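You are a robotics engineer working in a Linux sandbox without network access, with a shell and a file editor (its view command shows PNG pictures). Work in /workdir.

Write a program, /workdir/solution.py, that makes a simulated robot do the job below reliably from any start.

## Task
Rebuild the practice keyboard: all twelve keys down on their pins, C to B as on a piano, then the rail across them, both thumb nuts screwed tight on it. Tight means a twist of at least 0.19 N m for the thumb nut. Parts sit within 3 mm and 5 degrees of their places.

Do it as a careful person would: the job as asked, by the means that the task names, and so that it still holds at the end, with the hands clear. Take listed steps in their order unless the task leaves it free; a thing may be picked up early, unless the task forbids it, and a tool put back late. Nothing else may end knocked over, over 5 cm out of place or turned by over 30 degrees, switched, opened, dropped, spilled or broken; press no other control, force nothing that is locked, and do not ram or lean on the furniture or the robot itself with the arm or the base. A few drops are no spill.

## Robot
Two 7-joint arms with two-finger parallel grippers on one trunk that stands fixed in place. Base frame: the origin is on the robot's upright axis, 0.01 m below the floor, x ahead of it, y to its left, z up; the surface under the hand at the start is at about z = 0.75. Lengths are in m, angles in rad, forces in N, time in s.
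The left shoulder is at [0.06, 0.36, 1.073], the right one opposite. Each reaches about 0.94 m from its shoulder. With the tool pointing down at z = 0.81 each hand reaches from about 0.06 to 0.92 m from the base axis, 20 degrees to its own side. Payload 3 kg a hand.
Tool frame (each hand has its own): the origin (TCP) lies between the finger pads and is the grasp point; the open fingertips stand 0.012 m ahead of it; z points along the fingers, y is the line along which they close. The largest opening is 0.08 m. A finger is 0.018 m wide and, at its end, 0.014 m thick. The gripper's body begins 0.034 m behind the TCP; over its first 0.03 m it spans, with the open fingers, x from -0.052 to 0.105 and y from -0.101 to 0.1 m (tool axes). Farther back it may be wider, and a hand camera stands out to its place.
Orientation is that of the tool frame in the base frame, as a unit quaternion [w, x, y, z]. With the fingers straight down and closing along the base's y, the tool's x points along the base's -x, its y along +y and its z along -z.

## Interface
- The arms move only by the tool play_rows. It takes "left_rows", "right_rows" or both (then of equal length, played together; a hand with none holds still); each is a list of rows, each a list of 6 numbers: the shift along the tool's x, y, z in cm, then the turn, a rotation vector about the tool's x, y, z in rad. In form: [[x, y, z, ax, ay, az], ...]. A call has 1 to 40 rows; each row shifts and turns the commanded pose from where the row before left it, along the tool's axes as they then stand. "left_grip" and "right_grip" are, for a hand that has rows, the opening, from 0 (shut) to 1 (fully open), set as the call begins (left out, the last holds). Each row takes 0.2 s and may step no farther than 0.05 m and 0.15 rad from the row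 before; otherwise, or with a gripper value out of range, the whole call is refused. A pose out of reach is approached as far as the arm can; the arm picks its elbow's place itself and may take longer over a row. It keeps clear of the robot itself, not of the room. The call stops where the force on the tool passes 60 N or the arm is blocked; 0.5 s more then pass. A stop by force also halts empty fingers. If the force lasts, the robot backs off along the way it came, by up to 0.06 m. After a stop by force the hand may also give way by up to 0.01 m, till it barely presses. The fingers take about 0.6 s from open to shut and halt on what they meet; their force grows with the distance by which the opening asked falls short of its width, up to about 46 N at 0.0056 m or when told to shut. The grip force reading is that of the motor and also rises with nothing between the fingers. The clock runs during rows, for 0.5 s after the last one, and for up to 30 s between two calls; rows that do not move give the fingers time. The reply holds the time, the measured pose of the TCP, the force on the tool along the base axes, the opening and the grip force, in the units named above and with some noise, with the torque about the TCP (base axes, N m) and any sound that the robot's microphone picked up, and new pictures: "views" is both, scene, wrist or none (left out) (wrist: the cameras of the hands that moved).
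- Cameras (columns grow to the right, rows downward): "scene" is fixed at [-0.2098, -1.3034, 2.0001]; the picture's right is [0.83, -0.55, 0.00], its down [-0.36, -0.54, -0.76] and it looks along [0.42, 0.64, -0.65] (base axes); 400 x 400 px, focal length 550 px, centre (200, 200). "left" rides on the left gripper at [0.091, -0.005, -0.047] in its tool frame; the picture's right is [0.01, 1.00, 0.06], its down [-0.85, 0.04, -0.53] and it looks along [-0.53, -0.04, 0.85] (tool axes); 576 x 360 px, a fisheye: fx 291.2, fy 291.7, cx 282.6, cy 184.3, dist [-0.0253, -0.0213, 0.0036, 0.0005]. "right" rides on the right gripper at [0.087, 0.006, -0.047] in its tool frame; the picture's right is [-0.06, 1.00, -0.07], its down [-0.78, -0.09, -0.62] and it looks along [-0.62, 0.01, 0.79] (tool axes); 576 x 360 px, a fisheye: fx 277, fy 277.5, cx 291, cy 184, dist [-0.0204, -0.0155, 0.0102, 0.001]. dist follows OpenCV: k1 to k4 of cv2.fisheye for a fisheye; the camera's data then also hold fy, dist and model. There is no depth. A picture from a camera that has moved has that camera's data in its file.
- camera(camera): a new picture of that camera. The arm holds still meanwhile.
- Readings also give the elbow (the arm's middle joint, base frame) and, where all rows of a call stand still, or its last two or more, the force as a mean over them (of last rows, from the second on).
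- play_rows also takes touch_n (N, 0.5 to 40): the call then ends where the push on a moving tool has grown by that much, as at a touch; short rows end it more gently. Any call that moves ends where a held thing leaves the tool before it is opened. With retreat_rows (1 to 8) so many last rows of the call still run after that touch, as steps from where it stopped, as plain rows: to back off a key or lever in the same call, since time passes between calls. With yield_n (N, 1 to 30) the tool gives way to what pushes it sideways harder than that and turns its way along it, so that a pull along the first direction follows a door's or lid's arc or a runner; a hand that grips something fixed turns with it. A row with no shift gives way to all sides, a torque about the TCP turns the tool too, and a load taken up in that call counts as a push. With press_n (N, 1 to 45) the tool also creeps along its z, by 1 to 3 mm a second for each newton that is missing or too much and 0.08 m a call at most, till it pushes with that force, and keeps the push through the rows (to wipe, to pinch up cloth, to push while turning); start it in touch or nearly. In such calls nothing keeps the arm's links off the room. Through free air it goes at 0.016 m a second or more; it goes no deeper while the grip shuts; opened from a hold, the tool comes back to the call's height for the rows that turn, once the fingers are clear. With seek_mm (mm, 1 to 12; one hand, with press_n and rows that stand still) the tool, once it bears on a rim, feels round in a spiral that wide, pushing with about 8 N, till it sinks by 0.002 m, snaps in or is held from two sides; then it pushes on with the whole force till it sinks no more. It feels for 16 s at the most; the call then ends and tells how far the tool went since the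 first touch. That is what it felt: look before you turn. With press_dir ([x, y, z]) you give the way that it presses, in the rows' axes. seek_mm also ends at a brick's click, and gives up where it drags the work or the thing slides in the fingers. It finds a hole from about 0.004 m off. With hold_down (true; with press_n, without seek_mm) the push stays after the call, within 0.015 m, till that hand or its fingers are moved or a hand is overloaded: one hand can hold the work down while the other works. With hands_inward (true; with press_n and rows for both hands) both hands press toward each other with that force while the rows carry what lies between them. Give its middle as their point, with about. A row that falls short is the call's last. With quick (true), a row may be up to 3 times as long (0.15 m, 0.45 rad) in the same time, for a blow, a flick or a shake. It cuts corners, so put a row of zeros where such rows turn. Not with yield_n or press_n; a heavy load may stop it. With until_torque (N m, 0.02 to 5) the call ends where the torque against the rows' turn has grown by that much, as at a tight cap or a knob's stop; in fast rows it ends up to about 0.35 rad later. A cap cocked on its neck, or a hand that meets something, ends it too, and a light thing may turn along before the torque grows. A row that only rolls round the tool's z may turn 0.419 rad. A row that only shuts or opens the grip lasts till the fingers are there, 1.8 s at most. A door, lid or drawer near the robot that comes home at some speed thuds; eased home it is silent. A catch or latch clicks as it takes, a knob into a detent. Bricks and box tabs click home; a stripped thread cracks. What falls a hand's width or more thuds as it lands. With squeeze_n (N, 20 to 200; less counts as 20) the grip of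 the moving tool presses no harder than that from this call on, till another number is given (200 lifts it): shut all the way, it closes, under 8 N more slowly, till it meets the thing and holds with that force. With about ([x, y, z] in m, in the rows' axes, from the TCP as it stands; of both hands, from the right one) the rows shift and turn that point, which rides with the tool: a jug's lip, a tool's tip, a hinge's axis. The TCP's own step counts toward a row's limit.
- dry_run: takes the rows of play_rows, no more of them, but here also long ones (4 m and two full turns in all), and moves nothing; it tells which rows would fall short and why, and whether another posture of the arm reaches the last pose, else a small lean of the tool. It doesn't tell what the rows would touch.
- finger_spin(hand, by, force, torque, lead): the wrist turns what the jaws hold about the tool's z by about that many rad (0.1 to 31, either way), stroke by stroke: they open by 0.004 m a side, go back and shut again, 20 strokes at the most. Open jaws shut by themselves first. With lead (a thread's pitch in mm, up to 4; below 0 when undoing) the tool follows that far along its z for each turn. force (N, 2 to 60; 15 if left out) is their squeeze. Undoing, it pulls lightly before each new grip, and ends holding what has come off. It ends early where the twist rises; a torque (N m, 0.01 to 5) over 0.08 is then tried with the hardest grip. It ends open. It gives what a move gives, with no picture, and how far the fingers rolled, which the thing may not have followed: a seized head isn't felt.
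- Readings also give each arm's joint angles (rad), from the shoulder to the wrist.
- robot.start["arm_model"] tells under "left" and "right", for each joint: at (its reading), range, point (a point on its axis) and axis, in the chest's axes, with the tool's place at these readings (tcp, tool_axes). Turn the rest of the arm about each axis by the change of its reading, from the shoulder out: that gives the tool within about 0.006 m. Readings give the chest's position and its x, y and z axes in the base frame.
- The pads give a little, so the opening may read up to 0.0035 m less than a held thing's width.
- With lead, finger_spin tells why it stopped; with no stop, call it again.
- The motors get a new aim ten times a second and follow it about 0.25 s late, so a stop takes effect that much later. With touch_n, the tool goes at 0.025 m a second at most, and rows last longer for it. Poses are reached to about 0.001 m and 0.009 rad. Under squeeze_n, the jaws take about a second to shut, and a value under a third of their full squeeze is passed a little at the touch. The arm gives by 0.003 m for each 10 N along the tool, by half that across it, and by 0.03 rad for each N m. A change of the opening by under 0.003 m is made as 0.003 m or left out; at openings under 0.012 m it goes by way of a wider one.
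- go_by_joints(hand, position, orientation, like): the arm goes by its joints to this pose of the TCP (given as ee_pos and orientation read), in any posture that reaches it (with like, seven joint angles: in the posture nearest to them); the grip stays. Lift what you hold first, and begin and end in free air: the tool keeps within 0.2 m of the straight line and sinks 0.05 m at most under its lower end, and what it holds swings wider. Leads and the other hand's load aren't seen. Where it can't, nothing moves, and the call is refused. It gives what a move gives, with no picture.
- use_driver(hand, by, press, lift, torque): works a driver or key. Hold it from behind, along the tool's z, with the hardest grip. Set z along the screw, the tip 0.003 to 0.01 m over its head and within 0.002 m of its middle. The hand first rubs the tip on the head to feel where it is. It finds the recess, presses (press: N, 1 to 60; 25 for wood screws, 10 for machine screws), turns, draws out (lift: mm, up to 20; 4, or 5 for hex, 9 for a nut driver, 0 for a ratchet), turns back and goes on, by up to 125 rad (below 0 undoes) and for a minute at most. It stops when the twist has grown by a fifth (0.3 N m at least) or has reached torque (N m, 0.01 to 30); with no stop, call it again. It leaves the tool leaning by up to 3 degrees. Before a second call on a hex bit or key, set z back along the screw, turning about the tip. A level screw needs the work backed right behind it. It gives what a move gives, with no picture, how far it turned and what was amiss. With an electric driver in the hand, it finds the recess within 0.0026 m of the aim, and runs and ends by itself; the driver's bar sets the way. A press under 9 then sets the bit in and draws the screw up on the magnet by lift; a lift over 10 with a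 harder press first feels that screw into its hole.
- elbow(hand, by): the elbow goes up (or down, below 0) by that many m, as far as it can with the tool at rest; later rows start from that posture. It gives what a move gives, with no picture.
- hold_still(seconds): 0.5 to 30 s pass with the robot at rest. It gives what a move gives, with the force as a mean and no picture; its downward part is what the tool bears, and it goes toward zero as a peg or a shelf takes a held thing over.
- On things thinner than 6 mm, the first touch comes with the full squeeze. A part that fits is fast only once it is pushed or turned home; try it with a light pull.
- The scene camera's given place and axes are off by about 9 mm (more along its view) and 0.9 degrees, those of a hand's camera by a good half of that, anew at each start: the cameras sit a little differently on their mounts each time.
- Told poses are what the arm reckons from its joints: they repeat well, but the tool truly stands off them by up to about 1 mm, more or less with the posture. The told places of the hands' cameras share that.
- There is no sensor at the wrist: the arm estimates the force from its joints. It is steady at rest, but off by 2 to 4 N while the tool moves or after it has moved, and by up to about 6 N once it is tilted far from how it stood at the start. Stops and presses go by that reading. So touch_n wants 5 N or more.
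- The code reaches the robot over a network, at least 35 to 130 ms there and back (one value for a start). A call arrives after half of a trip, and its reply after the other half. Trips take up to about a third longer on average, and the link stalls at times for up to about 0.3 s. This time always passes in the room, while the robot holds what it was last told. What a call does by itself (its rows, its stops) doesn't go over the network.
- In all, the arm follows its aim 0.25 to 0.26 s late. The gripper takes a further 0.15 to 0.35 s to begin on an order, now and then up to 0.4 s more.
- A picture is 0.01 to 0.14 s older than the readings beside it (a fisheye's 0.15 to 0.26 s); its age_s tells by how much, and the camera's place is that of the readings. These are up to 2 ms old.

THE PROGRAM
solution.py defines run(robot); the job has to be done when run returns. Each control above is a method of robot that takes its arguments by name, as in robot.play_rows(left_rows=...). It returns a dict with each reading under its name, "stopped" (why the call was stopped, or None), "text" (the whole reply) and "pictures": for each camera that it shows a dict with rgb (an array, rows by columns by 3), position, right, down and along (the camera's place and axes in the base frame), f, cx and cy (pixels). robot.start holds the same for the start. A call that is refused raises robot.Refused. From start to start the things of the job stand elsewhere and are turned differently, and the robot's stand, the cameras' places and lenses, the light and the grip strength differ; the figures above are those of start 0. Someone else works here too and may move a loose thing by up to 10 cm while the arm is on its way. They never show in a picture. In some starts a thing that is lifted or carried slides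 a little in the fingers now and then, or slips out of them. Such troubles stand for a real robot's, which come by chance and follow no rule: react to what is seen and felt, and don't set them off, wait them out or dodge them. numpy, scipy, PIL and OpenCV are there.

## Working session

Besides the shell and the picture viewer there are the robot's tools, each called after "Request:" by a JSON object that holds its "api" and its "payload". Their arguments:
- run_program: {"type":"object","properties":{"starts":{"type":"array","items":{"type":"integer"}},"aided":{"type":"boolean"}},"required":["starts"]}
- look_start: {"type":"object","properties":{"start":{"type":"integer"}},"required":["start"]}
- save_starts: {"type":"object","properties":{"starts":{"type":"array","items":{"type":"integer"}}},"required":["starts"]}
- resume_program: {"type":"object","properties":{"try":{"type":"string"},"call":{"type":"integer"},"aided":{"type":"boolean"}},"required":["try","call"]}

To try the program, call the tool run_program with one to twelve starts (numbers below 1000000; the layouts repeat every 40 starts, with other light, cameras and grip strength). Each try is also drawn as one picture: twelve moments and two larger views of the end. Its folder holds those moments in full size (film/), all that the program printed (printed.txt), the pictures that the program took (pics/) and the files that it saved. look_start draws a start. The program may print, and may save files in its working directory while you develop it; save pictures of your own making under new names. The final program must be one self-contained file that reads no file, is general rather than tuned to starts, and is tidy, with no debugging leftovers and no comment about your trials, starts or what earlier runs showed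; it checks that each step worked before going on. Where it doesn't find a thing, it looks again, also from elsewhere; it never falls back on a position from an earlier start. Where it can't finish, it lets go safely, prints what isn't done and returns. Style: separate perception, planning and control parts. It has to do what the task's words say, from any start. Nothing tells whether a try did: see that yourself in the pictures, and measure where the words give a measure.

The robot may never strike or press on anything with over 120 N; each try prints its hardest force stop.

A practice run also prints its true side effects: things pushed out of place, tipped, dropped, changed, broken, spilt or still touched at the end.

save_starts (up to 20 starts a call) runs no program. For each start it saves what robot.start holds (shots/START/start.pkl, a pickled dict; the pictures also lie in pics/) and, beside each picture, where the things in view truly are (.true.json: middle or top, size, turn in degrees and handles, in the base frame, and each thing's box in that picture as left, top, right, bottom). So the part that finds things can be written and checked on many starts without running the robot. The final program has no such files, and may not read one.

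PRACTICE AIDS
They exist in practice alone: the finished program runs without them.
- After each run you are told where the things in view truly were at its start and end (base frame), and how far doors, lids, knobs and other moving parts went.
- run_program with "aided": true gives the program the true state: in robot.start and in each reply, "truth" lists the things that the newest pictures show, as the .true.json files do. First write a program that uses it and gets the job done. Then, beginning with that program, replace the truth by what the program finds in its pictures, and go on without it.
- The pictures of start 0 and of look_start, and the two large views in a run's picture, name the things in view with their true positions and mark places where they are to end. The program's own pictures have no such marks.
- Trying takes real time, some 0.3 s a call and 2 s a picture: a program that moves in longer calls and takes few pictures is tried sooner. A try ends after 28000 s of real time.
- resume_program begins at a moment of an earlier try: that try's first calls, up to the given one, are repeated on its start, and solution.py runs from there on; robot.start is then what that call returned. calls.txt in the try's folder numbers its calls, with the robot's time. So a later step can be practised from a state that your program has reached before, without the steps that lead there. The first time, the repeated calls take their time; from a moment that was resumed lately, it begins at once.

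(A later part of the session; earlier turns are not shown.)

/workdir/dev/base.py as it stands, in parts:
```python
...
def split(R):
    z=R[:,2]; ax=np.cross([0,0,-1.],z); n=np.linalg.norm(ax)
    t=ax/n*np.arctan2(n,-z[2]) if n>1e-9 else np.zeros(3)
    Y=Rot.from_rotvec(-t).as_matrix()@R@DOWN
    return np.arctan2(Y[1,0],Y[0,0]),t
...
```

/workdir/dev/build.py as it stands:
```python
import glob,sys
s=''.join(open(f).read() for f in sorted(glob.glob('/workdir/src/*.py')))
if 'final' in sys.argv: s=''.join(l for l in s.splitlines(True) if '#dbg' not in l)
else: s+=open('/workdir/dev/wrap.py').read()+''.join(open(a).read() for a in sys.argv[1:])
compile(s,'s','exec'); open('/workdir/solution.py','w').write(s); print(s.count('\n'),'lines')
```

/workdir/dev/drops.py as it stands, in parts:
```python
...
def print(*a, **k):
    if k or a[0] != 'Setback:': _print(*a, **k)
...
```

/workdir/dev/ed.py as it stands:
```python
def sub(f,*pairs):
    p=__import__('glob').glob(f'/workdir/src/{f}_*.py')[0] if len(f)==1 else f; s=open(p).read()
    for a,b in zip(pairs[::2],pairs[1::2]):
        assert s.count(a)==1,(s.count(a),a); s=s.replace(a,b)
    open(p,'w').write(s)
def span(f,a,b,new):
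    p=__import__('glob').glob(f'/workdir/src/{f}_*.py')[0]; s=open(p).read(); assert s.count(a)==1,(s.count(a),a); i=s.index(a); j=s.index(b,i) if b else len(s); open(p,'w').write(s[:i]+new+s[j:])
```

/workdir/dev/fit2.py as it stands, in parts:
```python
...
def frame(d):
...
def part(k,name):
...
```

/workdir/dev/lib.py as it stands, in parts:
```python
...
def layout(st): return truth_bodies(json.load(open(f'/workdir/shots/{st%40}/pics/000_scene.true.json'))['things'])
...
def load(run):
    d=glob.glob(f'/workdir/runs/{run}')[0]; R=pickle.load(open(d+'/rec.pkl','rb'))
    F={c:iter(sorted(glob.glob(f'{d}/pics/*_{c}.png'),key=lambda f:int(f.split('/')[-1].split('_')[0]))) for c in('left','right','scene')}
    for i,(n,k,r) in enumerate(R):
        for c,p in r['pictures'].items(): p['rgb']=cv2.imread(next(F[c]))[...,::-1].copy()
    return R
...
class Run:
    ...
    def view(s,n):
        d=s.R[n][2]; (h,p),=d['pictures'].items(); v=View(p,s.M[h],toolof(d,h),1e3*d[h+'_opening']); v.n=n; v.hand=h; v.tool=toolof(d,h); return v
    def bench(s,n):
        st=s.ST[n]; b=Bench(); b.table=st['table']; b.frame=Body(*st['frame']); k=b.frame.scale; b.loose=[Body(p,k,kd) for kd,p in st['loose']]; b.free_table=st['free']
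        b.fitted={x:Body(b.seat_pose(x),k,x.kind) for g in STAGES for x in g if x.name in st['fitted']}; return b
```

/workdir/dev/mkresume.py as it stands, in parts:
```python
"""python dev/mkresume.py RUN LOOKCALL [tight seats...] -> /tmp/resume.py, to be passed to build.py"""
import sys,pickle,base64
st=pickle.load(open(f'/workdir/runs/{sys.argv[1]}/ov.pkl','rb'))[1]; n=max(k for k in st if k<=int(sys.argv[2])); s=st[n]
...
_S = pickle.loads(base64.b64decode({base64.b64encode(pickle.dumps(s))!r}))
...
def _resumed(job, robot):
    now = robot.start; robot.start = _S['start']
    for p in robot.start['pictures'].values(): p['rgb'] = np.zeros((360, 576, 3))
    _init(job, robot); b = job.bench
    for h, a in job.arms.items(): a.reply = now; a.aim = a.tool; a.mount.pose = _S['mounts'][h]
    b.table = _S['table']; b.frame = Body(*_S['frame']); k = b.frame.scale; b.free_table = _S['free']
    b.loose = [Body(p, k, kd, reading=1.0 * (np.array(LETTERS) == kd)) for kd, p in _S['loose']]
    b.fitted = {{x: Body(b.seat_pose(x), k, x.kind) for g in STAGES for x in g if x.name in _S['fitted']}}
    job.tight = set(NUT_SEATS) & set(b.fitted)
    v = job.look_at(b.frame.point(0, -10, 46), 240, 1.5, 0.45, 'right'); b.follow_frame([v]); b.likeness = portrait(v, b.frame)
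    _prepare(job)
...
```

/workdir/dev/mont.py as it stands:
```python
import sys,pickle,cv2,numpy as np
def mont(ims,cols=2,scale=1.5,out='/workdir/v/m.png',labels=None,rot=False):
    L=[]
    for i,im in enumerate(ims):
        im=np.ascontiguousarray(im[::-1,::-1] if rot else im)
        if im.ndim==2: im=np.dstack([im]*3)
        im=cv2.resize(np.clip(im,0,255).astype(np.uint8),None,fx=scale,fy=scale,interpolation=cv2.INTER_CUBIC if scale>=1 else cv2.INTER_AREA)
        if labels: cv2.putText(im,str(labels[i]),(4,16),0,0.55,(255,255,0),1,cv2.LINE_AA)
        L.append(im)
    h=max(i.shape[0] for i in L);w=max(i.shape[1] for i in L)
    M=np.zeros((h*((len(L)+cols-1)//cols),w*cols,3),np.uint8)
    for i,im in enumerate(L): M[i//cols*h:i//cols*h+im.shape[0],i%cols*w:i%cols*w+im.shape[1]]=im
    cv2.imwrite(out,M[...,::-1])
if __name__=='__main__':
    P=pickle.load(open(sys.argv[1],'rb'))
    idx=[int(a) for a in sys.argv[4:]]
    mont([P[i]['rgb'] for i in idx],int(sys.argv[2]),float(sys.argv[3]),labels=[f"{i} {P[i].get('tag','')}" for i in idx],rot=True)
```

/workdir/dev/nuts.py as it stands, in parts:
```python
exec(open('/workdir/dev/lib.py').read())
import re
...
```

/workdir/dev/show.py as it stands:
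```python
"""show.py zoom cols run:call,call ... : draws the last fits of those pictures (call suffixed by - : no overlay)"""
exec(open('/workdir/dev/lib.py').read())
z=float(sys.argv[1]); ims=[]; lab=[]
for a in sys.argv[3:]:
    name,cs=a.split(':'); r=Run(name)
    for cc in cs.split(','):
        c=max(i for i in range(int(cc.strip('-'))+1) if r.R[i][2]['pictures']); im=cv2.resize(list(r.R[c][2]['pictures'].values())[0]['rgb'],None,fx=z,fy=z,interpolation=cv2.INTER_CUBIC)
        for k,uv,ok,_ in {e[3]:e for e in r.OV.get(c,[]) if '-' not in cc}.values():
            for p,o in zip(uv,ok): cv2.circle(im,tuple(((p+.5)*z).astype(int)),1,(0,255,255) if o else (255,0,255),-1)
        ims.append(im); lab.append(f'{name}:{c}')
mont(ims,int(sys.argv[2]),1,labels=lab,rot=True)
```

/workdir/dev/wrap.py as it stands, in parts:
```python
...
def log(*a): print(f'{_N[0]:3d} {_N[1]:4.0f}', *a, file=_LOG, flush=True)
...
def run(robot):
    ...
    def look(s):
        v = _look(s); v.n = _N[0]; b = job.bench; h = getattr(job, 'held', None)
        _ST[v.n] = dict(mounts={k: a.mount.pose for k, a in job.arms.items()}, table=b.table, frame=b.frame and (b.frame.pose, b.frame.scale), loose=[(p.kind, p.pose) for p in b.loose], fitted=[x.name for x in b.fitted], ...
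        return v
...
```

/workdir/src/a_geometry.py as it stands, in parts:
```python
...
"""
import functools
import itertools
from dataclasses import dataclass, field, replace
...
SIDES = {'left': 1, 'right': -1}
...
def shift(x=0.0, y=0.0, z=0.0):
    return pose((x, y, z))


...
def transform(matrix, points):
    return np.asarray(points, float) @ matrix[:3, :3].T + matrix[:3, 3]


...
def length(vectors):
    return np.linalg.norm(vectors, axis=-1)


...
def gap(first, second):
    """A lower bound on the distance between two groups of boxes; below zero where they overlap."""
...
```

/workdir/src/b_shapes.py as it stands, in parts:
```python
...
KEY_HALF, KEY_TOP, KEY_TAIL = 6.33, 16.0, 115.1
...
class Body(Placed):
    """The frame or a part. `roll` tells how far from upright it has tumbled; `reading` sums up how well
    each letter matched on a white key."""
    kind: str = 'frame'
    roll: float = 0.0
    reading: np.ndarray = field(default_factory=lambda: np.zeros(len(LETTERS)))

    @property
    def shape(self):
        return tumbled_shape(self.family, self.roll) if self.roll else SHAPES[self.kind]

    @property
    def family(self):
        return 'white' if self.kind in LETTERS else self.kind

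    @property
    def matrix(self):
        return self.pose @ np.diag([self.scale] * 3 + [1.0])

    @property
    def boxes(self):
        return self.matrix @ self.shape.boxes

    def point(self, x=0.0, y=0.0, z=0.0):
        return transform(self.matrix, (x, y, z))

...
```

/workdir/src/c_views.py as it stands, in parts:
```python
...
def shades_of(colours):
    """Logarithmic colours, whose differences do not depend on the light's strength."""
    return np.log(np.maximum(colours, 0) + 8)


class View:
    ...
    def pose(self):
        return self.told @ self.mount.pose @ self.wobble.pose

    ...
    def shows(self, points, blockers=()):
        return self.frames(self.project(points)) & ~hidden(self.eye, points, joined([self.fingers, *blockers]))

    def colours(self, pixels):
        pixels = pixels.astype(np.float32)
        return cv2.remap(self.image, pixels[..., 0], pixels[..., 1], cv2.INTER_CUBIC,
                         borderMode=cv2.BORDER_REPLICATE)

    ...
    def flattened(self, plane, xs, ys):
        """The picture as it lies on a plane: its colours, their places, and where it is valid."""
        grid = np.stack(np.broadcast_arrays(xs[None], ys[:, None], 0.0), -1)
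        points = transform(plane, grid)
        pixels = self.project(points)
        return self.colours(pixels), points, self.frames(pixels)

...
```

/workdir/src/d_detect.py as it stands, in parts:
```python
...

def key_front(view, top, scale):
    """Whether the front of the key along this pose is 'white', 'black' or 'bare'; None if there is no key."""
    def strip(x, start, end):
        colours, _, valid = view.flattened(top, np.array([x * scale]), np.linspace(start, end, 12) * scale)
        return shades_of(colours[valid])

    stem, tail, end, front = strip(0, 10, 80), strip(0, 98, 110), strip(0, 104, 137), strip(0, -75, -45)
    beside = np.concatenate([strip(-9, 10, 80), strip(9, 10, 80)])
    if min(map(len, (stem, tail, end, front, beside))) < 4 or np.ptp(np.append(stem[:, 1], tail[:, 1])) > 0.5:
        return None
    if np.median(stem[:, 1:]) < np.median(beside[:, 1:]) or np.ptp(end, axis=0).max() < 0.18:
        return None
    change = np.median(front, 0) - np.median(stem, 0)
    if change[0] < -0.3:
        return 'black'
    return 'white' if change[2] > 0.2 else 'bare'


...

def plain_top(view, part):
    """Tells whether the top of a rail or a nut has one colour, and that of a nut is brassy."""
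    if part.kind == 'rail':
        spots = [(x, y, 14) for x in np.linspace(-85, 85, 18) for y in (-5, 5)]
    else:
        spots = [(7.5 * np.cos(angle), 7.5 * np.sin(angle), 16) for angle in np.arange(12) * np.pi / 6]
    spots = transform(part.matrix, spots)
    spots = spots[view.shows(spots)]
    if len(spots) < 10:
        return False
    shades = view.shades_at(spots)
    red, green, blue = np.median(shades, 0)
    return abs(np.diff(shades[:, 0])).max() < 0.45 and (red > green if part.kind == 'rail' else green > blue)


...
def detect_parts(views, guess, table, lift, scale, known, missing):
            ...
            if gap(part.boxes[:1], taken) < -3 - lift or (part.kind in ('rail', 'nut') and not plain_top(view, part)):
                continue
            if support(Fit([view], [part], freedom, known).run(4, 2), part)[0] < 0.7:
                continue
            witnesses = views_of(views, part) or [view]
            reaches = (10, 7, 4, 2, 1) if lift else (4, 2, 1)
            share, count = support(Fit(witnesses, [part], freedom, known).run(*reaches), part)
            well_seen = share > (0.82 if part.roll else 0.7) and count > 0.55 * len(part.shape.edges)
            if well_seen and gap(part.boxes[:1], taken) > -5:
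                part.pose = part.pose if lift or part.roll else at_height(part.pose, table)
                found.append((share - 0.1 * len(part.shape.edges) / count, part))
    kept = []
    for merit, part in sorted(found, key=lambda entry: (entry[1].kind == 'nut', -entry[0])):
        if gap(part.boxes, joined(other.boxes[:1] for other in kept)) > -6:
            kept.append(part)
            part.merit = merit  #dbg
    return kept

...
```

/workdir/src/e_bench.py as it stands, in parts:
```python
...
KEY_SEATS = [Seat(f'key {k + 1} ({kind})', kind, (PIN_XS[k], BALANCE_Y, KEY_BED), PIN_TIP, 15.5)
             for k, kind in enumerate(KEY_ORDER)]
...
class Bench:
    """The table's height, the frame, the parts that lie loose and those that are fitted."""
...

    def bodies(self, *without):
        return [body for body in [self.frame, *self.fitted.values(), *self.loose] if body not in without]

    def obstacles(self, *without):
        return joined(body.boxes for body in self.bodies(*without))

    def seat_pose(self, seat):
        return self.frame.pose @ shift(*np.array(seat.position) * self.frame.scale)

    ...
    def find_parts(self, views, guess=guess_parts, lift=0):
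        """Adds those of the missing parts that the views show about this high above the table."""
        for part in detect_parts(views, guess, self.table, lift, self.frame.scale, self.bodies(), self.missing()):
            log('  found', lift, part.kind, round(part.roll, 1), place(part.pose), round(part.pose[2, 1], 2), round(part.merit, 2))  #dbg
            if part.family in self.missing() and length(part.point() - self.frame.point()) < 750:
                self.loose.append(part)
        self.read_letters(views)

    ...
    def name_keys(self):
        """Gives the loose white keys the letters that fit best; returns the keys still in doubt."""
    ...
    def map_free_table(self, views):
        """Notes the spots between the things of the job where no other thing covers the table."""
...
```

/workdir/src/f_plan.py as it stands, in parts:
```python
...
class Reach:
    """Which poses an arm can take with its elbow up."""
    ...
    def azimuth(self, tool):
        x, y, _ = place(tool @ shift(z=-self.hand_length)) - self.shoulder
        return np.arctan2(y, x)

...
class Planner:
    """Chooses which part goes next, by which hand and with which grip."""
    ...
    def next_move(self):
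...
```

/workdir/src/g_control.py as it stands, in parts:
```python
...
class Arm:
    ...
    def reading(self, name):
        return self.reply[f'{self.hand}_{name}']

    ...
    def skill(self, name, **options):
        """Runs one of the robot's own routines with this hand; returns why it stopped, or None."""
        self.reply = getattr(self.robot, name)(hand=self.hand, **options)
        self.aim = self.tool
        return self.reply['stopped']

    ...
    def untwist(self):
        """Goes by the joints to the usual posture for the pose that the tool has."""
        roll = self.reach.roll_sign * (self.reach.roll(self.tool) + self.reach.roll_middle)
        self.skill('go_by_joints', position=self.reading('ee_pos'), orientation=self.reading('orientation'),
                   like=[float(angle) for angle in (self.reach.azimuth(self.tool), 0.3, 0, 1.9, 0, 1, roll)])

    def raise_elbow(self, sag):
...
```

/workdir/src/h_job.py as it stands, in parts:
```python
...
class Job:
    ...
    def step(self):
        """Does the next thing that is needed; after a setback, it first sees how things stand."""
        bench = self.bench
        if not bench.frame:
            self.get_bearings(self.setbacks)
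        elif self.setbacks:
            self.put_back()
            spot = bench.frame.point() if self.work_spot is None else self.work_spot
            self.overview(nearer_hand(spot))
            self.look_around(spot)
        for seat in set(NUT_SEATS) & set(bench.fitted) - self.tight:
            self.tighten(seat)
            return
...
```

View /workdir/v/m.png

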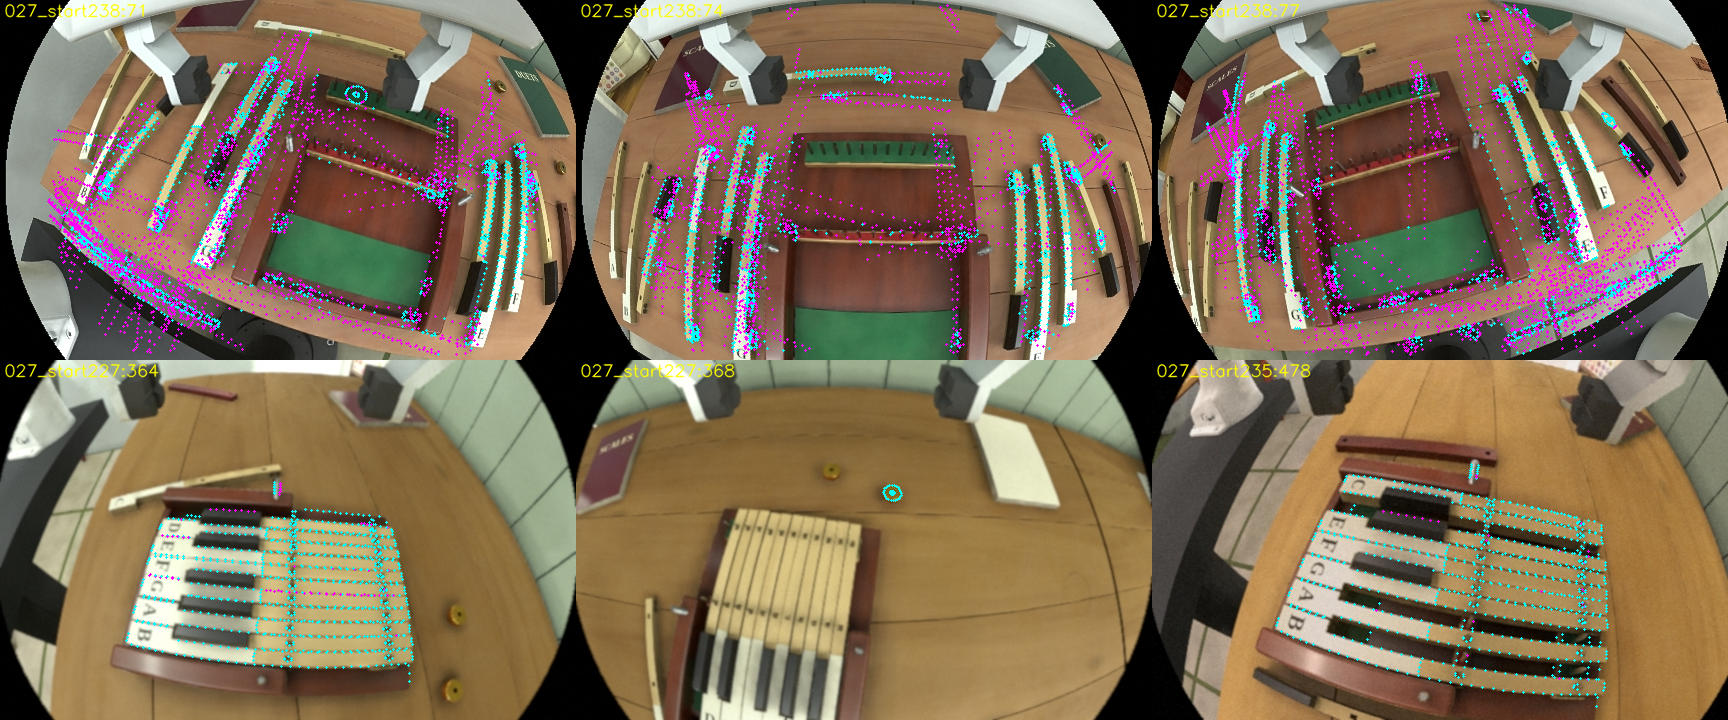

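```bash
cd /workdir && grep -E "found|SETBACK|MOVE" runs/027_start235/log.txt | grep -v nut | cut -c1-110 | tail -28; grep -A1 -E "UNTWIST" runs/027_start234/log.txt | cut -c1-150; grep -B8 -m1 UNTWIST runs/027_start234/log.txt | cut -c1-150; python dev/show.py 1.0 3 027_start235:406-,482-,484- && echo ok
```

```text
126  239   found 0 black 0.0 [ 513.18 -523.08  747.  ] -0.0 0.96
126  239 MOVE right black key 4 (black) [ 0.   31.75 15.7 ] [-1.57  0.   -0.    0.  ] 5 0.8 
149  282 MOVE right black key 7 (black) [ 0.   31.75 15.7 ] [ 1.57  0.   -0.    0.  ] 5 1.1 
158  299 SETBACK stopped in row 4 (right hand): the held thing left the tool
166  312   found 0 white 0.0 [ 550.65 -224.49  747.  ] -0.0 0.97
204  402 SETBACK zero-size array to reduction operation maximum which has no identity
232  456 SETBACK zero-size array to reduction operation maximum which has no identity
284  568 MOVE left black key 2 (black) [ 0.   31.75 15.7 ] [ 1.57  0.   -0.    0.  ] 5 1.1 
304  631 MOVE left black key 7 (black) [ 0.   31.75 15.7 ] [-1.57  0.   -0.    0.  ] 3 1.6 
326  666 MOVE right A key 10 (A) [ 0.   31.75 15.7 ] [-1.57  0.   -0.    0.  ] 5 0.9 
347  704 MOVE left C key 1 (C) [ 0.   31.75 15.7 ] [-1.57  0.   -0.    0.  ] 5 1.0 
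368  744 MOVE left E key 5 (E) [ 0.   31.75 15.7 ] [-1.57  0.   -0.    0.  ] 5 1.1 
387  777 MOVE right G key 8 (G) [ 0.   31.75 15.7 ] [ 1.57  0.   -0.    0.  ] 5 1.1 
400  798 SETBACK stopped in row 5 (right hand): the held thing left the tool
409  812   found 0 white 0.0 [ 498.22 -383.89  747.  ] 0.0 0.96
409  812   found 0 black -1.6 [ 556.97 -252.18  747.76] 0.0 0.8
409  812 MOVE right G key 8 (G) [ 0.   31.75 15.7 ] [ 1.57  0.   -0.    0.  ] 5 1.1 
428  847 MOVE left F key 6 (F) [ 0.   31.75 15.7 ] [ 1.57  0.   -0.    0.  ] 5 1.3 
449  884 MOVE left B key 12 (B) [ 0.   31.75 15.7 ] [-1.57  0.   -0.    0.  ] 5 1.3 
468  920 MOVE right D key 3 (D) [ 0.   63.49 18.35] [-1.57  0.   -0.    0.  ] 5 2.1 
475  939 SETBACK the hand met something beside the part
484  953   found 0 black -1.6 [ 557.62 -248.74  746.58] -0.0 0.95
484  953 SETBACK no part can be taken
492  992 SETBACK no part can be taken
500 1016 SETBACK no part can be taken
509 1041 SETBACK no part can be taken
519 1067 SETBACK no part can be taken
530 1093 SETBACK no part can be taken
263  460 UNTWIST [-1.744, -0.435, 2.337, 1.726, 0.337, 1.138, -2.669]
263  460 SETBACK it found no way there; nothing moved
264  461 UNTWIST [-1.744, -0.435, 2.337, 1.726, 0.339, 1.136, -2.669]
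264  461 SETBACK it found no way there; nothing moved
265  462 UNTWIST [-1.744, -0.433, 2.335, 1.724, 0.337, 1.138, -2.669]
265  462 SETBACK it found no way there; nothing moved
266  463 UNTWIST [-1.744, -0.433, 2.335, 1.724, 0.337, 1.138, -2.669]
266  463 SETBACK it found no way there; nothing moved
--
271  479 UNTWIST [-1.672, -0.459, 2.248, 1.724, 0.384, 1.155, -2.697]
272  483   -> [0.614, 0.312, 0.103, 1.74, -0.038, 1.096, -2.433]
245  425   home 0 [-0.19  0.27 -0.2 ] [ 4.12 -1.31  0.17]
246  427   down 12.7 of 12.1 tips 28.8 [0.45 0.21] 
251  434   frame [  0.96 757.     0.85 108.  ] [ 0.33 -0.28 -0.14] [-0.42 -0.71  0.89]
251  434   height key 6 (F) [0.97 0.49 0.96 0.6  0.95 1.  ]
251  434 MOVE right C key 1 (C) [ 0.   29.31 15.42] [-1.57  0.   -0.    0.  ] 5 2.1 
254  441   follow C 1.0 89 [-0.4   0.65 -0.14]
258  448   follow C 1.0 78 [ 0.48 -0.12 -0.56]
258  448   home 0 [-0.07 -0.04 -0.06] [ 4.53  5.61 -2.08]
263  460 UNTWIST [-1.744, -0.435, 2.337, 1.726, 0.337, 1.138, -2.669]
ok
```

View /workdir/v/m.png

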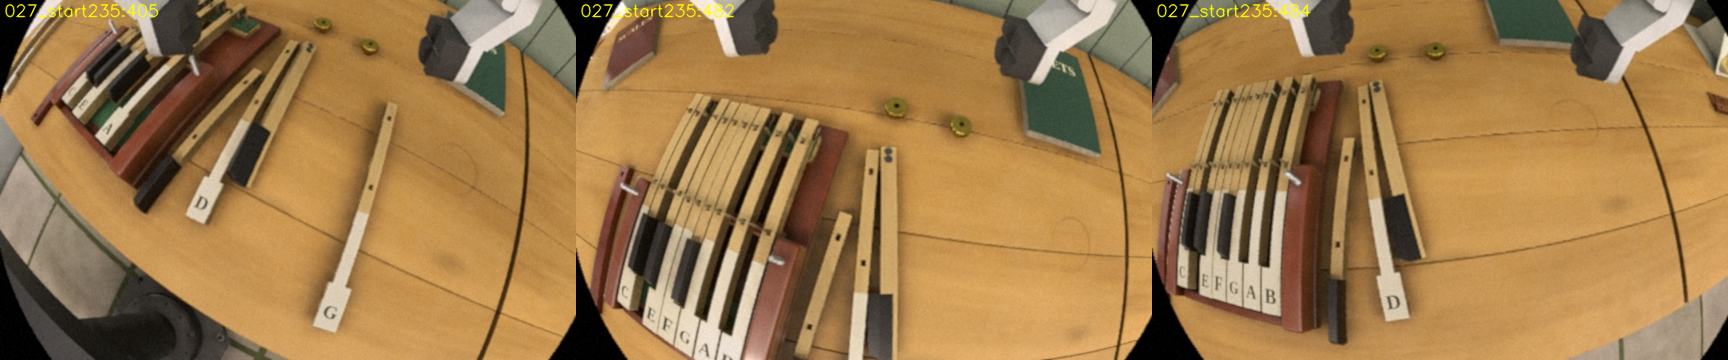

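```bash
cd /workdir && sed -i 's/loose=\[(p.kind, p.pose) for p in b.loose\]/loose=[(p.kind, p.pose) for p in b.loose], rolls=[p.roll for p in b.loose]/' dev/wrap.py && python - <<'EOF'
import sys; sys.path.insert(0,'dev')
from ed import *
sub('dev/lib.py',"b.free_table=st['free']\n","b.free_table=st['free']\n        for p,r in zip(b.loose,st.get('rolls',[])): p.roll=r\n")
sub('dev/mkresume.py',"    b.fitted = {{","    for p, r in zip(b.loose, _S.get('rolls', [])): p.roll = r\n    b.fitted = {{")
EOF
cat > /tmp/t.py <<'EOF'
exec(open('/workdir/dev/lib.py').read())
for name,n in (('027_start227',370),('027_start235',484)):
    r=Run(name); n=min(k for k in r.ST if k>n); b=r.bench(n); start=r.R[0][2]
    for p in b.loose:
        if name.endswith('235') and length(p.point()[:2]-(557,-249))<8: p.roll=-np.pi/2
    print(name,len(b.free_table),[(p.kind,p.roll,round(gap(p.boxes,b.obstacles(p)),1)) for p in b.loose])
    P=Planner(b,{h:Reach(start,h) for h in SIDES})
    if not len(b.free_table):
        b0=Bench(); T=layout(int(name[-3:])); b0.frame=T[0]; b0.table=b.table; b0.loose=T[1:]; b0.map_free_table([]); b.free_table=b0.free_table
    m=P.next_move(); print(type(m).__name__, m and (m.part.kind,m.part.roll,m.cost,getattr(m,'play',0)))
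EOF
python /tmp/t.py 2>&1 | sed 's/np.float64//g'
```

```text
027_start227 0 [('C', 0.0, (25.9)), ('nut', 0.0, (57.6)), ('nut', 0.0, (43.1)), ('rail', 0.0, (248.0))]
Move ('C', 0.0, (3.1333333333333333), 3)
027_start235 0 [('black', 0.0, (8.3)), ('rail', 0.0, (59.6)), ('nut', 0.0, (42.2)), ('nut', 0.0, (40.0)), ('D', 0.0, (0.6)), ('black', -1.5707963267948966, (0.6))]
Rake ('black', -1.5707963267948966, (0.3500011825017876), 0)
```

```bash
cd /workdir && cat > /tmp/t.py <<'EOF'
import pickle,glob,numpy as np
np.set_printoptions(suppress=True,precision=2,linewidth=200)
for d in sorted(glob.glob('runs/02[3-7]*')):
    L=[l for l in open(d+'/log.txt') if 'UNTWIST' in l]
    if not L: continue
    R=pickle.load(open(d+'/rec.pkl','rb'))
    for l in L:
        n=int(l.split()[0]); ok=R[n+1][0]=='go_by_joints'; r=R[n][2]
        h='left' if abs(r['left_joint angles'][2])>1.3 else 'right'; p=np.array(r[h+'_ee_pos'])
        print(d[5:],n,h,ok,p,round(np.hypot(p[0]-.06,abs(p[1]-(.36 if h=='left' else -.36))),2),np.array(r[h+'_joint angles']))
R=pickle.load(open('runs/027_start234/rec.pkl','rb'))
for n in range(250,264): print(n,R[n][0],np.array(R[n][2]['right_ee_pos']),np.array(R[n][2]['right_joint angles']),np.array(R[n][2]['right_elbow']))
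EOF
python /tmp/t.py
```

```text
024_start25 222 right True [ 0.58 -0.03  1.03] 0.61 [ 2.47 -0.24 -1.91  2.25  0.15  0.34 -2.26]
025_start24 552 right True [ 0.58 -0.03  1.03] 0.62 [ 2.35 -0.35 -1.8   2.25 -0.12  0.34 -2.07]
025_start24 766 right True [ 0.58 -0.03  1.04] 0.61 [ 2.38 -0.26 -1.83  2.26  0.08  0.34 -2.2 ]
027_start234 263 right False [0.55 0.06 1.03] 0.64 [-1.74 -0.43  2.34  1.73  0.34  1.14 -2.67]
027_start234 264 right False [0.55 0.06 1.03] 0.64 [-1.74 -0.43  2.34  1.73  0.34  1.14 -2.67]
027_start234 265 right False [0.55 0.06 1.03] 0.64 [-1.74 -0.43  2.33  1.72  0.34  1.14 -2.67]
027_start234 266 right False [0.55 0.06 1.03] 0.64 [-1.74 -0.43  2.33  1.72  0.34  1.14 -2.67]
027_start234 271 right True [0.55 0.06 1.04] 0.64 [-1.67 -0.46  2.25  1.72  0.38  1.16 -2.7 ]
250 play_rows [ 0.49 -0.04  0.96] [ 0.76  0.11 -0.12  2.22 -0.02  0.83 -0.83] [ 0.15 -0.29  1.38]
251 play_rows [ 0.49 -0.04  0.96] [ 0.76  0.11 -0.12  2.22 -0.02  0.83 -0.84] [ 0.15 -0.29  1.38]
252 play_rows [ 0.34 -0.36  0.87] [-0.81 -0.61  1.15  3.03  1.02  0.66 -0.46] [ 0.01 -0.2   1.35]
253 elbow [ 0.34 -0.36  0.87] [-0.81 -0.61  1.14  3.03  1.01  0.66 -0.46] [ 0.01 -0.2   1.35]
254 play_rows [ 0.34 -0.36  0.87] [-0.81 -0.61  1.14  3.03  1.01  0.66 -0.46] [ 0.01 -0.2   1.35]
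255 play_rows [ 0.34 -0.36  0.87] [-0.81 -0.6   1.15  3.03  1.01  0.65 -0.47] [ 0.01 -0.2   1.35]
256 elbow [ 0.34 -0.36  0.87] [-0.81 -0.6   1.15  3.03  1.01  0.65 -0.47] [ 0.01 -0.2   1.35]
257 play_rows [ 0.34 -0.36  0.79] [-1.8  -0.25  2.16  2.94  1.25  0.21 -0.69] [ 0.15 -0.26  1.37]
258 play_rows [ 0.34 -0.36  0.79] [-1.8  -0.25  2.16  2.94  1.24  0.21 -0.69] [ 0.15 -0.26  1.37]
259 play_rows [ 0.34 -0.36  0.76] [-1.96 -0.42  2.36  2.85  1.6   0.29 -0.98] [ 0.18 -0.21  1.34]
260 play_rows [ 0.34 -0.36  0.76] [-1.95 -0.42  2.36  2.85  1.6   0.29 -0.98] [ 0.18 -0.21  1.34]
261 play_rows [ 0.34 -0.36  0.87] [-0.81 -0.6   1.15  3.03  1.01  0.65 -0.47] [ 0.01 -0.2   1.35]
262 play_rows [0.55 0.06 0.86] [-1.85 -0.67  2.49  1.83  0.53  0.83 -2.79] [ 0.18 -0.14  1.28]
263 play_rows [0.55 0.06 1.03] [-1.74 -0.43  2.34  1.73  0.34  1.14 -2.67] [ 0.15 -0.19  1.34]
```

```bash
cd /workdir && python - <<'EOF'
import sys; sys.path.insert(0,'dev')
from ed import *
sub('a',"import functools\n","import contextlib\nimport functools\n")
sub('g','''        """Goes by the joints to the usual posture for the pose that the tool has."""
        roll = self.reach.roll_sign * (self.reach.roll(self.tool) + self.reach.roll_middle)
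        self.skill('go_by_joints', position=self.reading('ee_pos'), orientation=self.reading('orientation'),
                   like=[float(angle) for angle in (self.reach.azimuth(self.tool), 0.3, 0, 1.9, 0, 1, roll)])
''','''        """Goes by the joints to the usual posture for the tool's pose, if there is a way from here."""
        roll = self.reach.roll_sign * (self.reach.roll(self.tool) + self.reach.roll_middle)
        with contextlib.suppress(self.robot.Refused):
            self.skill('go_by_joints', position=self.reading('ee_pos'), orientation=self.reading('orientation'),
                       like=[float(angle) for angle in (self.reach.azimuth(self.tool), 0.3, 0, 1.9, 0, 1, roll)])
''')
sub('h',"        if not bench.frame:\n","        if not bench.surveyed:\n")
sub('e','''    def bodies(self, *without):
''','''    @property
    def surveyed(self):
        return len(self.free_table) > 0

    def bodies(self, *without):
''')
sub('d','''def key_front(view, top, scale):''','''def key_front(view, top, scale, blockers=()):''',
'''        colours, _, valid = view.flattened(top, np.array([x * scale]), np.linspace(start, end, 12) * scale)
        return shades_of(colours[valid])

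    stem, tail, end, front = strip(0, 10, 80), strip(0, 98, 110), strip(0, 104, 137), strip(0, -75, -45)
''','''        colours, _, valid = view.flattened(top, np.array([x * scale]), np.linspace(start, end, 12) * scale)
        return shades_of(colours[valid])

    stem, tail, tip, front = strip(0, 10, 80), strip(0, 98, 110), strip(0, 104, 137), strip(0, -75, -45)
''',"(stem, tail, end, front, beside)","(stem, tail, tip, front, beside)",
'''or np.ptp(end, axis=0).max() < 0.18:
        return None
''','''or np.ptp(tip, axis=0).max() < 0.18:
        return None
    if not view.shows(transform(top, [(0, y * scale, 0) for y in (-45, -55, -65)]), blockers).all():
        return None
''','''def plain_top(view, part):''','''def front_agrees(views, key, blockers):
    """Tells whether most pictures show an upright key's front in the colour that it is thought to have."""
    fronts = [key_front(view, key.pose @ shift(z=KEY_TOP * key.scale), key.scale, [blockers]) for view in views]
    return 2 * fronts.count(key.family) > len(fronts) - fronts.count(None)


def plain_top(view, part):''',
'''            if well_seen and gap(part.boxes[:1], taken) > -5:
''','''            if part.family in ('white', 'black') and not part.roll:
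                well_seen = well_seen and front_agrees({view, *witnesses}, part, taken)
            if well_seen and gap(part.boxes[:1], taken) > -5:
''')
EOF
cat > /tmp/t.py <<'EOF'
exec(open('/workdir/dev/lib.py').read())
from multiprocessing import Pool
def one(name):
    r=Run(name); n0=min(k for k in r.ST if r.ST[k]['frame']); b=r.bench(n0); b.loose=[]; T=layout(int(name.split('start')[1]))
    V=[r.view(i) for i in range(1,n0) if r.R[i][2]['pictures']][:18]; t0=time.time(); b.find_parts(V); d=b.name_keys()
    miss=[t.kind for t in T[1:] if not any(p.kind==t.kind and length((p.point()-t.point())[:2])<8 for p in b.loose)]
    return f'{name[9:]}:{len(b.loose)}{miss or ""}{"d%d"%len(d) if d else ""}'
names=[d.split('/')[-1] for d in sorted(glob.glob('/workdir/runs/02[0157]_*'))]
with Pool(2) as p: print(*p.map(one,names))
EOF
time python /tmp/t.py
```

```text
123:15 124:15 125:15 126:15 128:15 130:15 131:15 132:15 164:15 167:15 175:15 176:15 177:15 178:15 180:15 190:15 19:15 23:15 24:15 26:15 204:15 227:15 228:15 229:15 231:15 232:15 234:15 235:15 236:15 237:15 238:15 239:15
real	2m15.326s
user	4m16.640s
sys	0m8.825s
```

```bash
cd /workdir && cat > /tmp/t.py <<'EOF'
exec(open('/workdir/dev/lib.py').read())
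from multiprocessing import Pool
def sim(st):
    start=pickle.load(open(f'shots/{st}/start.pkl','rb')); o=[]
    for i in range(1,13):
        T=layout(st); b=Bench(); b.frame=T[0]; b.table=T[0].pose[2,3]; b.loose=T[1:]; b.map_free_table([]); k=T[i]
        g=gap(k.boxes,b.frame.boxes)
        if g>60: continue
        b.loose=[k,*T[13:]]; last=[s for s in KEY_SEATS if s.kind==k.kind]; last=last[len(last)//2]
        b.fitted={s:Body(b.seat_pose(s),b.frame.scale,s.kind) for s in KEY_SEATS if s is not last}
        P=Planner(b,{h:Reach(start,h) for h in SIDES}); P.rescuing_move=lambda:None; m=P.next_move()
        if not m: o.append(f'STUCK {k.kind} g{g:.0f}')
        elif isinstance(m,Rake): o.append(f'{"drag" if m.on_top else "rake"} {k.kind} g{g:.0f}')
        elif m.play<2: o.append(f'tight {k.kind}')
    return f'{st}:{o}' if o else ''
with Pool(2) as p: print(*filter(None,p.map(sim,range(40))))
EOF
time python /tmp/t.py
```

```text
13:['rake black g53'] 35:['tight black']
real	0m14.945s
user	0m26.300s
sys	0m0.153s
```

```bash
cd /workdir && grep -E "snug|spin|height the (l|r).* nut" runs/027_start204/log.txt | cut -c1-260; cat > /tmp/t.py <<'EOF'
import pickle,numpy as np
np.set_printoptions(suppress=True,precision=2,linewidth=200)
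R=pickle.load(open('runs/027_start204/rec.pkl','rb'))
for n in list(range(566,576))+list(range(588,598)):
    r=R[n][2]; h='left' if 'left_rows' in R[n][1] or R[n][1].get('hand')=='left' else 'right'
    print(n,h,r[h+'_opening'],r[h+'_gripper_force'],r[h+'_wrist_force'],r[h+'_wrist_torque'],r[h+'_joint angles'][6])
EOF
python /tmp/t.py
```

```text
428  736   height the right thumb nut [ 0.53 -0.31  0.81  7.61  0.85  7.8   0.48 13.04]
434  743   height the right thumb nut [0.76 7.14 0.88 7.34]
435  808   spin None [ 0.73 -0.2  14.38] 19.024
439  815   height the right thumb nut [0.95 4.25]
440  880   spin None [-0.04 -0.43 13.48] 19.024
444  887   height the right thumb nut [0.89 1.05 0.98 1.11]
460  904   snug 0.1 [-0.05 -0.03  0.08 -0.01 -0.02 -0.03 -0.02  0.04  0.08 -0.01 -0.06 -0.02 -0.01 -0.01 -0.04]
462  934     > finger_spin ['stopped: the twist at the wrist rose to the torque asked for']
462  934   spin the twist at the wrist rose to the torque asked for [-0.04 -0.14 16.58] 4.765
468  942   height the right thumb nut [0.89 0.98 0.9  1.06]
484  959   snug 0.11 [ 0.11  0.04 -0.08  0.07  0.04  0.11  0.17  0.33  0.22  0.13  0.14  0.24  0.15  0.09 -0.01]
486 1024   spin None [-0.88 -0.09 16.88] 10.123
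493 1033   height the right thumb nut [0.97 0.81 0.95 0.86]
504 1044   snug 0.0 [ 0.1   0.    0.07 -0.07  0.06  0.23  0.32  0.32  0.36  0.29]
525 1077   height the left thumb nut [0.91 6.99 0.92 7.25]
531 1090   height the left thumb nut [0.62 6.71 0.85 7.34]
532 1155   spin None [ 0.47 -0.14 14.58] 18.5
536 1161   height the left thumb nut [0.84 4.49]
537 1226   spin None [ 0.24  0.26 15.68] 18.5
541 1232   height the left thumb nut [0.83 1.11 0.87 1.26]
542 1283     > finger_spin ['stopped: the twist at the wrist rose to the torque asked for']
542 1283   spin the twist at the wrist rose to the torque asked for [-0.15  1.05 18.08] 9.809
546 1289   height the left thumb nut [0.75 0.87]
562 1306   snug 0.08 [ 0.11 -0.01  0.11  0.07  0.02 -0.1  -0.18 -0.13  0.04  0.29  0.23  0.21  0.1   0.14  0.08]
564 1348     > finger_spin ['stopped: the twist at the wrist rose to the torque asked for']
564 1348   spin the twist at the wrist rose to the torque asked for [-0.01  0.41 17.78] 6.213
568 1354   height the left thumb nut [0.81 0.84 0.54 1.78]
584 1371   snug 0.01 [ 0.27  0.1   0.13  0.09  0.17  0.27  0.09  0.05 -0.25 -0.03  0.12  0.38  0.16  0.2   0.23]
586 1448     > finger_spin ['stopped: the twist at the wrist rose to the torque asked for']
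586 1448   spin the twist at the wrist rose to the torque asked for [-0.67  0.89 21.58] 17.104
590 1454   height the left thumb nut [0.67 1.12 0.67 1.79]
596 1460   snug -0.01 [0.33 0.25 0.2  0.42 0.23]
566 left 0.0411 0.1 [0.7, 0.6, 0.1] [-0.36, 0.05, -0.03] -0.909
567 left 0.0411 0.0 [0.9, 0.5, 0.5] [-0.3, -0.07, -0.06] -0.909
568 left 0.0411 0.1 [0.1, 0.2, 0.6] [-0.16, -0.02, 0.01] -0.911
569 left 0.026 30.9 [0.9, 1.0, 1.7] [-0.2, -0.02, -0.03] -0.909
570 left 0.0262 31.2 [1.6, -0.7, 0.7] [-0.16, 0.08, 0.28] -0.937
571 left 0.0264 31.0 [-0.5, -0.3, 1.2] [-0.15, 0.17, 0.11] -0.976
572 left 0.0264 30.8 [-0.5, -0.1, 1.2] [0.03, 0.14, 0.14] -1.012
573 left 0.0264 31.2 [1.1, -0.4, 0.3] [-0.08, -0.12, 0.1] -1.047
574 left 0.0264 31.4 [0.5, -0.5, 0.4] [-0.14, -0.16, 0.18] -1.084
575 left 0.0264 31.0 [0.7, -0.1, 0.3] [-0.16, 0.1, 0.28] -1.117
588 left 0.0418 0.0 [0.4, 0.6, -0.5] [-0.35, 0.01, 0.09] -0.911
589 left 0.0418 0.1 [0.1, 0.5, -0.4] [-0.32, -0.06, 0.1] -0.913
590 left 0.0418 0.1 [-0.6, 0.5, -1.3] [-0.13, 0.07, -0.01] -0.894
591 left 0.0258 30.6 [1.2, 0.9, -1.4] [-0.05, 0.08, 0.05] -0.894
592 left 0.026 30.9 [0.5, 0.5, -1.0] [-0.24, 0.1, 0.32] -0.922
593 left 0.0262 31.2 [-0.7, 0.8, 0.6] [-0.13, 0.11, 0.24] -0.958
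594 left 0.0264 30.9 [-0.8, 0.8, -0.9] [-0.17, -0.14, 0.19] -1.0
595 left 0.0264 30.5 [3.3, 0.7, -0.7] [-0.19, -0.12, 0.41] -1.031
596 left 0.0264 31.5 [2.2, 2.7, 0.6] [-0.25, 0.19, 0.22] -1.068
597 left 0.0405 0.0 [0.2, 0.1, -0.2] [-0.25, 0.12, 0.01] -1.068
```

```bash
cd /workdir && cat > solution.py <<'EOF'
import numpy as np
def run(robot):
    np.set_printoptions(suppress=True, precision=2, linewidth=200)
    Z=[0.0]*6
    def read(n):
        R=[robot.play_rows(left_rows=[Z]) for _ in range(n)]; t=[r['left_wrist_torque'][2] for r in R]
        return f"{np.mean(t[:n//2]):.2f}/{np.mean(t[n//2:]):.2f} sd{np.std(t):.2f} o{np.mean([r['left_opening'] for r in R])*1e3:.1f}"
    print('idle',read(16))
    r=robot.hold_still(seconds=3); print([l for l in r['text'].split('\n') if 'mean' in l or 'left_wrist' in l])
    print('hold',np.array([robot.hold_still(seconds=2)['left_wrist_torque'][2] for _ in range(8)]))
    robot.play_rows(left_rows=[Z],left_grip=0); print('shut',read(12))
    for k in range(14):
        r=robot.play_rows(left_rows=[[0,0,0,0,0,0.02]]*2); print(k,r['left_wrist_torque'][2],read(16))
    robot.play_rows(left_rows=[Z],left_grip=0.5); print('open',read(16))
    for k in range(2):
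        r=robot.play_rows(left_rows=[[0,0,0,0,0,0.02]]*2); print('free',read(16))
    r=robot.play_rows(left_rows=[[0,0,0,0,0,-0.1]]*2); print('back',read(16))
EOF
sed -n '590,592p' runs/027_start204/calls.txt
```

```text
590 1453.9 s play_rows
591 1455.1 s play_rows
592 1456.1 s play_rows
```

Request:
{"api": "resume_program", "payload": {"try": "027_start204", "call": 590, "aided": true}}

```text
start 204: the program ran to its end; ended at 1752 s after 344 calls; force stops 0; side effects: the hand isn't clear of octave nut0; picture: runs/028_start204/film.png
truly, at the start (base frame, m): practice keyboard frame middle [0.668, 0.037, 0.784], turned -83.0 degrees; white c key middle [0.672, -0.319, 0.753], turned 93.0 degrees; black key middle [0.681, -0.106, 0.758], turned -83.0 degrees; white d key middle [0.571, 0.393, 0.753], turned 81.0 degrees; black key middle [0.628, 0.227, 0.758], turned -93.0 degrees; white e key middle [0.654, -0.173, 0.753], turned -78.0 degrees; white f key middle [0.644, 0.184, 0.753], turned -91.0 degrees; black key middle [0.632, 0.5, 0.758], turned 92.0 degrees; white g key middle [0.572, 0.435, 0.753], turned -99.0 degrees; black key middle [0.691, -0.272, 0.758], turned -88.0 degrees; white a key middle [0.702, -0.212, 0.753], turned -79.0 degrees; black key middle [0.652, -0.427, 0.758], turned -106.0 degrees; white b key middle [0.584, 0.284, 0.753], turned -78.0 degrees; key rail middle [0.771, 0.366, 0.752], turned -82.0 degrees; thumb nut middle [0.869, -0.169, 0.753], turned 75.0 degrees; thumb nut middle [0.889, -0.047, 0.753], turned -33.0 degrees
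truly, at the end (base frame, m): practice keyboard frame middle [0.662, 0.037, 0.784], turned -83.0 degrees; white c key middle [0.654, 0.11, 0.784], turned -83.0 degrees; black key middle [0.689, 0.031, 0.79], turned -83.0 degrees; white d key middle [0.656, 0.086, 0.784], turned -83.0 degrees; black key middle [0.682, 0.074, 0.79], turned -83.0 degrees; white e key middle [0.661, 0.061, 0.784], turned -82.0 degrees; white f key middle [0.664, 0.037, 0.784], turned -82.0 degrees; black key middle [0.678, 0.103, 0.79], turned -83.0 degrees; white g key middle [0.667, 0.013, 0.784], turned -83.0 degrees; black key middle [0.692, 0.004, 0.79], turned -83.0 degrees; white a key middle [0.669, -0.011, 0.784], turned -83.0 degrees; black key middle [0.695, -0.024, 0.79], turned -83.0 degrees; white b key middle [0.673, -0.035, 0.784], turned -83.0 degrees; key rail middle [0.66, 0.037, 0.803], turned -82.0 degrees; thumb nut middle [0.646, 0.136, 0.818], turned -66.0 degrees; thumb nut middle [0.672, -0.063, 0.818], turned -82.0 degrees
idle 0.03/0.03 sd0.00 o41.8
['left_wrist_force: [-0.4, 0.9, -1.3]', 'left_mean force: [-0.41, 0.81, -1.32]', 'left_wrist_torque: [-0.15, 0.04, 0.02]', 'right_mean force: [1.82, -0.04, 0.19]']
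hold [0.02 0.02 0.02 0.02 0.03 0.02 0.02 0.03]
shut 0.12/0.12 sd0.06 o25.8
0 0.33 0.22/0.22 sd0.05 o26.0
1 0.32 0.18/0.18 sd0.06 o26.2
2 0.34 0.18/0.16 sd0.05 o26.2
3 0.2 0.05/0.06 sd0.05 o26.4
4 0.19 0.05/0.07 sd0.06 o26.4
5 0.23 0.04/0.06 sd0.06 o26.4
6 0.16 0.05/0.03 sd0.05 o26.4
7 0.05 -0.07/-0.09 sd0.06 o26.4
8 0.04 -0.07/-0.10 sd0.07 o26.2
9 -0.05 -0.12/-0.18 sd0.06 o25.9
10 0.05 -0.13/-0.03 sd0.07 o25.8
11 0.26 0.16/0.14 sd0.06 o25.8
12 0.28 0.14/0.11 sd0.05 o25.8
13 0.28 0.13/0.11 sd0.04 o25.8
open -0.02/-0.02 sd0.01 o39.9
free -0.04/-0.04 sd0.01 o39.9
free -0.06/-0.06 sd0.01 o39.9
back -0.06/-0.06 sd0.01 o39.9
```

```bash
cd /workdir && cat > solution.py <<'EOF'
import numpy as np
def run(robot):
    Z=[0.0]*6
    def trial(grip, step, n, ts, sign=1):
        o=[]
        for t in ts:
            r0=robot.play_rows(left_rows=[Z]*4,left_grip=grip)
            r=robot.play_rows(left_rows=[[0,0,0,0,0,sign*step]]*n,until_torque=t)
            d=r0['left_joint angles'][6]-r['left_joint angles'][6]
            o.append(f"{t}:{'S' if r['stopped'] else '-'} a{d:.2f} t{r['left_wrist_torque'][2]:.2f}")
            robot.play_rows(left_rows=[Z],left_grip=0.5); robot.play_rows(left_rows=[[0,0,0,0,0,-d/4]]*4)
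        print(grip,sign*step,' | '.join(o))
    trial(0.5,0.04,12,(0.03,0.06,0.1,0.2))
    trial(0,0.02,24,(0.25,0.3,0.4,0.5,0.7))
    trial(0,0.06,8,(0.25,0.3,0.4,0.5,0.7))
    trial(0,0.06,8,(0.2,0.25,0.3,0.35,0.4,0.5,0.5,0.3,0.3,0.2),-1)
    robot.finger_spin(hand='left',by=-3.0,lead=-1.0,force=40)
    trial(0,0.02,12,(0.1,0.15,0.2,0.25,0.3))
    trial(0,0.06,4,(0.1,0.15,0.2,0.25,0.3))
EOF
```

```text
(no output)
```

Request:
{"api": "resume_program", "payload": {"try": "027_start204", "call": 590, "aided": true}}

```text
start 204: the program ran to its end; ended at 1693 s after 137 calls; force stops 0; side effects: the hand isn't clear of octave nut0; picture: runs/029_start204/film.png
truly, at the start (base frame, m): practice keyboard frame middle [0.668, 0.037, 0.784], turned -83.0 degrees; white c key middle [0.672, -0.319, 0.753], turned 93.0 degrees; black key middle [0.681, -0.106, 0.758], turned -83.0 degrees; white d key middle [0.571, 0.393, 0.753], turned 81.0 degrees; black key middle [0.628, 0.227, 0.758], turned -93.0 degrees; white e key middle [0.654, -0.173, 0.753], turned -78.0 degrees; white f key middle [0.644, 0.184, 0.753], turned -91.0 degrees; black key middle [0.632, 0.5, 0.758], turned 92.0 degrees; white g key middle [0.572, 0.435, 0.753], turned -99.0 degrees; black key middle [0.691, -0.272, 0.758], turned -88.0 degrees; white a key middle [0.702, -0.212, 0.753], turned -79.0 degrees; black key middle [0.652, -0.427, 0.758], turned -106.0 degrees; white b key middle [0.584, 0.284, 0.753], turned -78.0 degrees; key rail middle [0.771, 0.366, 0.752], turned -82.0 degrees; thumb nut middle [0.869, -0.169, 0.753], turned 75.0 degrees; thumb nut middle [0.889, -0.047, 0.753], turned -33.0 degrees
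truly, at the end (base frame, m): practice keyboard frame middle [0.662, 0.037, 0.784], turned -82.0 degrees; white c key middle [0.653, 0.11, 0.784], turned -83.0 degrees; black key middle [0.688, 0.032, 0.79], turned -82.0 degrees; white d key middle [0.656, 0.086, 0.784], turned -83.0 degrees; black key middle [0.682, 0.074, 0.79], turned -82.0 degrees; white e key middle [0.661, 0.062, 0.784], turned -82.0 degrees; white f key middle [0.663, 0.037, 0.784], turned -82.0 degrees; black key middle [0.678, 0.103, 0.79], turned -82.0 degrees; white g key middle [0.667, 0.013, 0.784], turned -83.0 degrees; black key middle [0.691, 0.004, 0.79], turned -83.0 degrees; white a key middle [0.669, -0.011, 0.784], turned -83.0 degrees; black key middle [0.695, -0.024, 0.79], turned -83.0 degrees; white b key middle [0.673, -0.035, 0.784], turned -83.0 degrees; key rail middle [0.659, 0.037, 0.803], turned -82.0 degrees; thumb nut middle [0.645, 0.136, 0.818], turned -64.0 degrees; thumb nut middle [0.672, -0.062, 0.818], turned -81.0 degrees
0.5 0.04 0.03:S a0.07 t0.06 | 0.06:S a0.02 t-0.01 | 0.1:- a0.42 t-0.05 | 0.2:- a0.42 t-0.01
0 0.02 0.25:S a0.33 t0.03 | 0.3:S a0.04 t0.01 | 0.4:- a0.42 t0.26 | 0.5:- a0.42 t0.19 | 0.7:- a0.42 t0.18
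0 0.06 0.25:S a0.16 t0.04 | 0.3:S a0.15 t-0.01 | 0.4:S a0.16 t0.10 | 0.5:- a0.42 t0.09 | 0.7:- a0.42 t-0.02
0 -0.06 0.2:S a-0.01 t0.18 | 0.25:S a-0.02 t-0.03 | 0.3:S a-0.03 t0.02 | 0.35:S a-0.03 t-0.14 | 0.4:- a-0.43 t0.06 | 0.5:- a-0.42 t-0.10 | 0.5:- a-0.42 t-0.27 | 0.3:S a-0.09 t0.15 | 0.3:S a-0.36 t0.00 | 0.2:S a-0.03 t0.11
0 0.02 0.1:S a0.00 t-0.14 | 0.15:S a0.01 t-0.19 | 0.2:S a0.01 t-0.15 | 0.25:S a0.02 t-0.04 | 0.3:S a0.09 t0.06
0 0.06 0.1:S a0.01 t-0.28 | 0.15:S a0.01 t-0.20 | 0.2:S a0.02 t-0.15 | 0.25:S a0.03 t-0.10 | 0.3:S a0.03 t0.11
```

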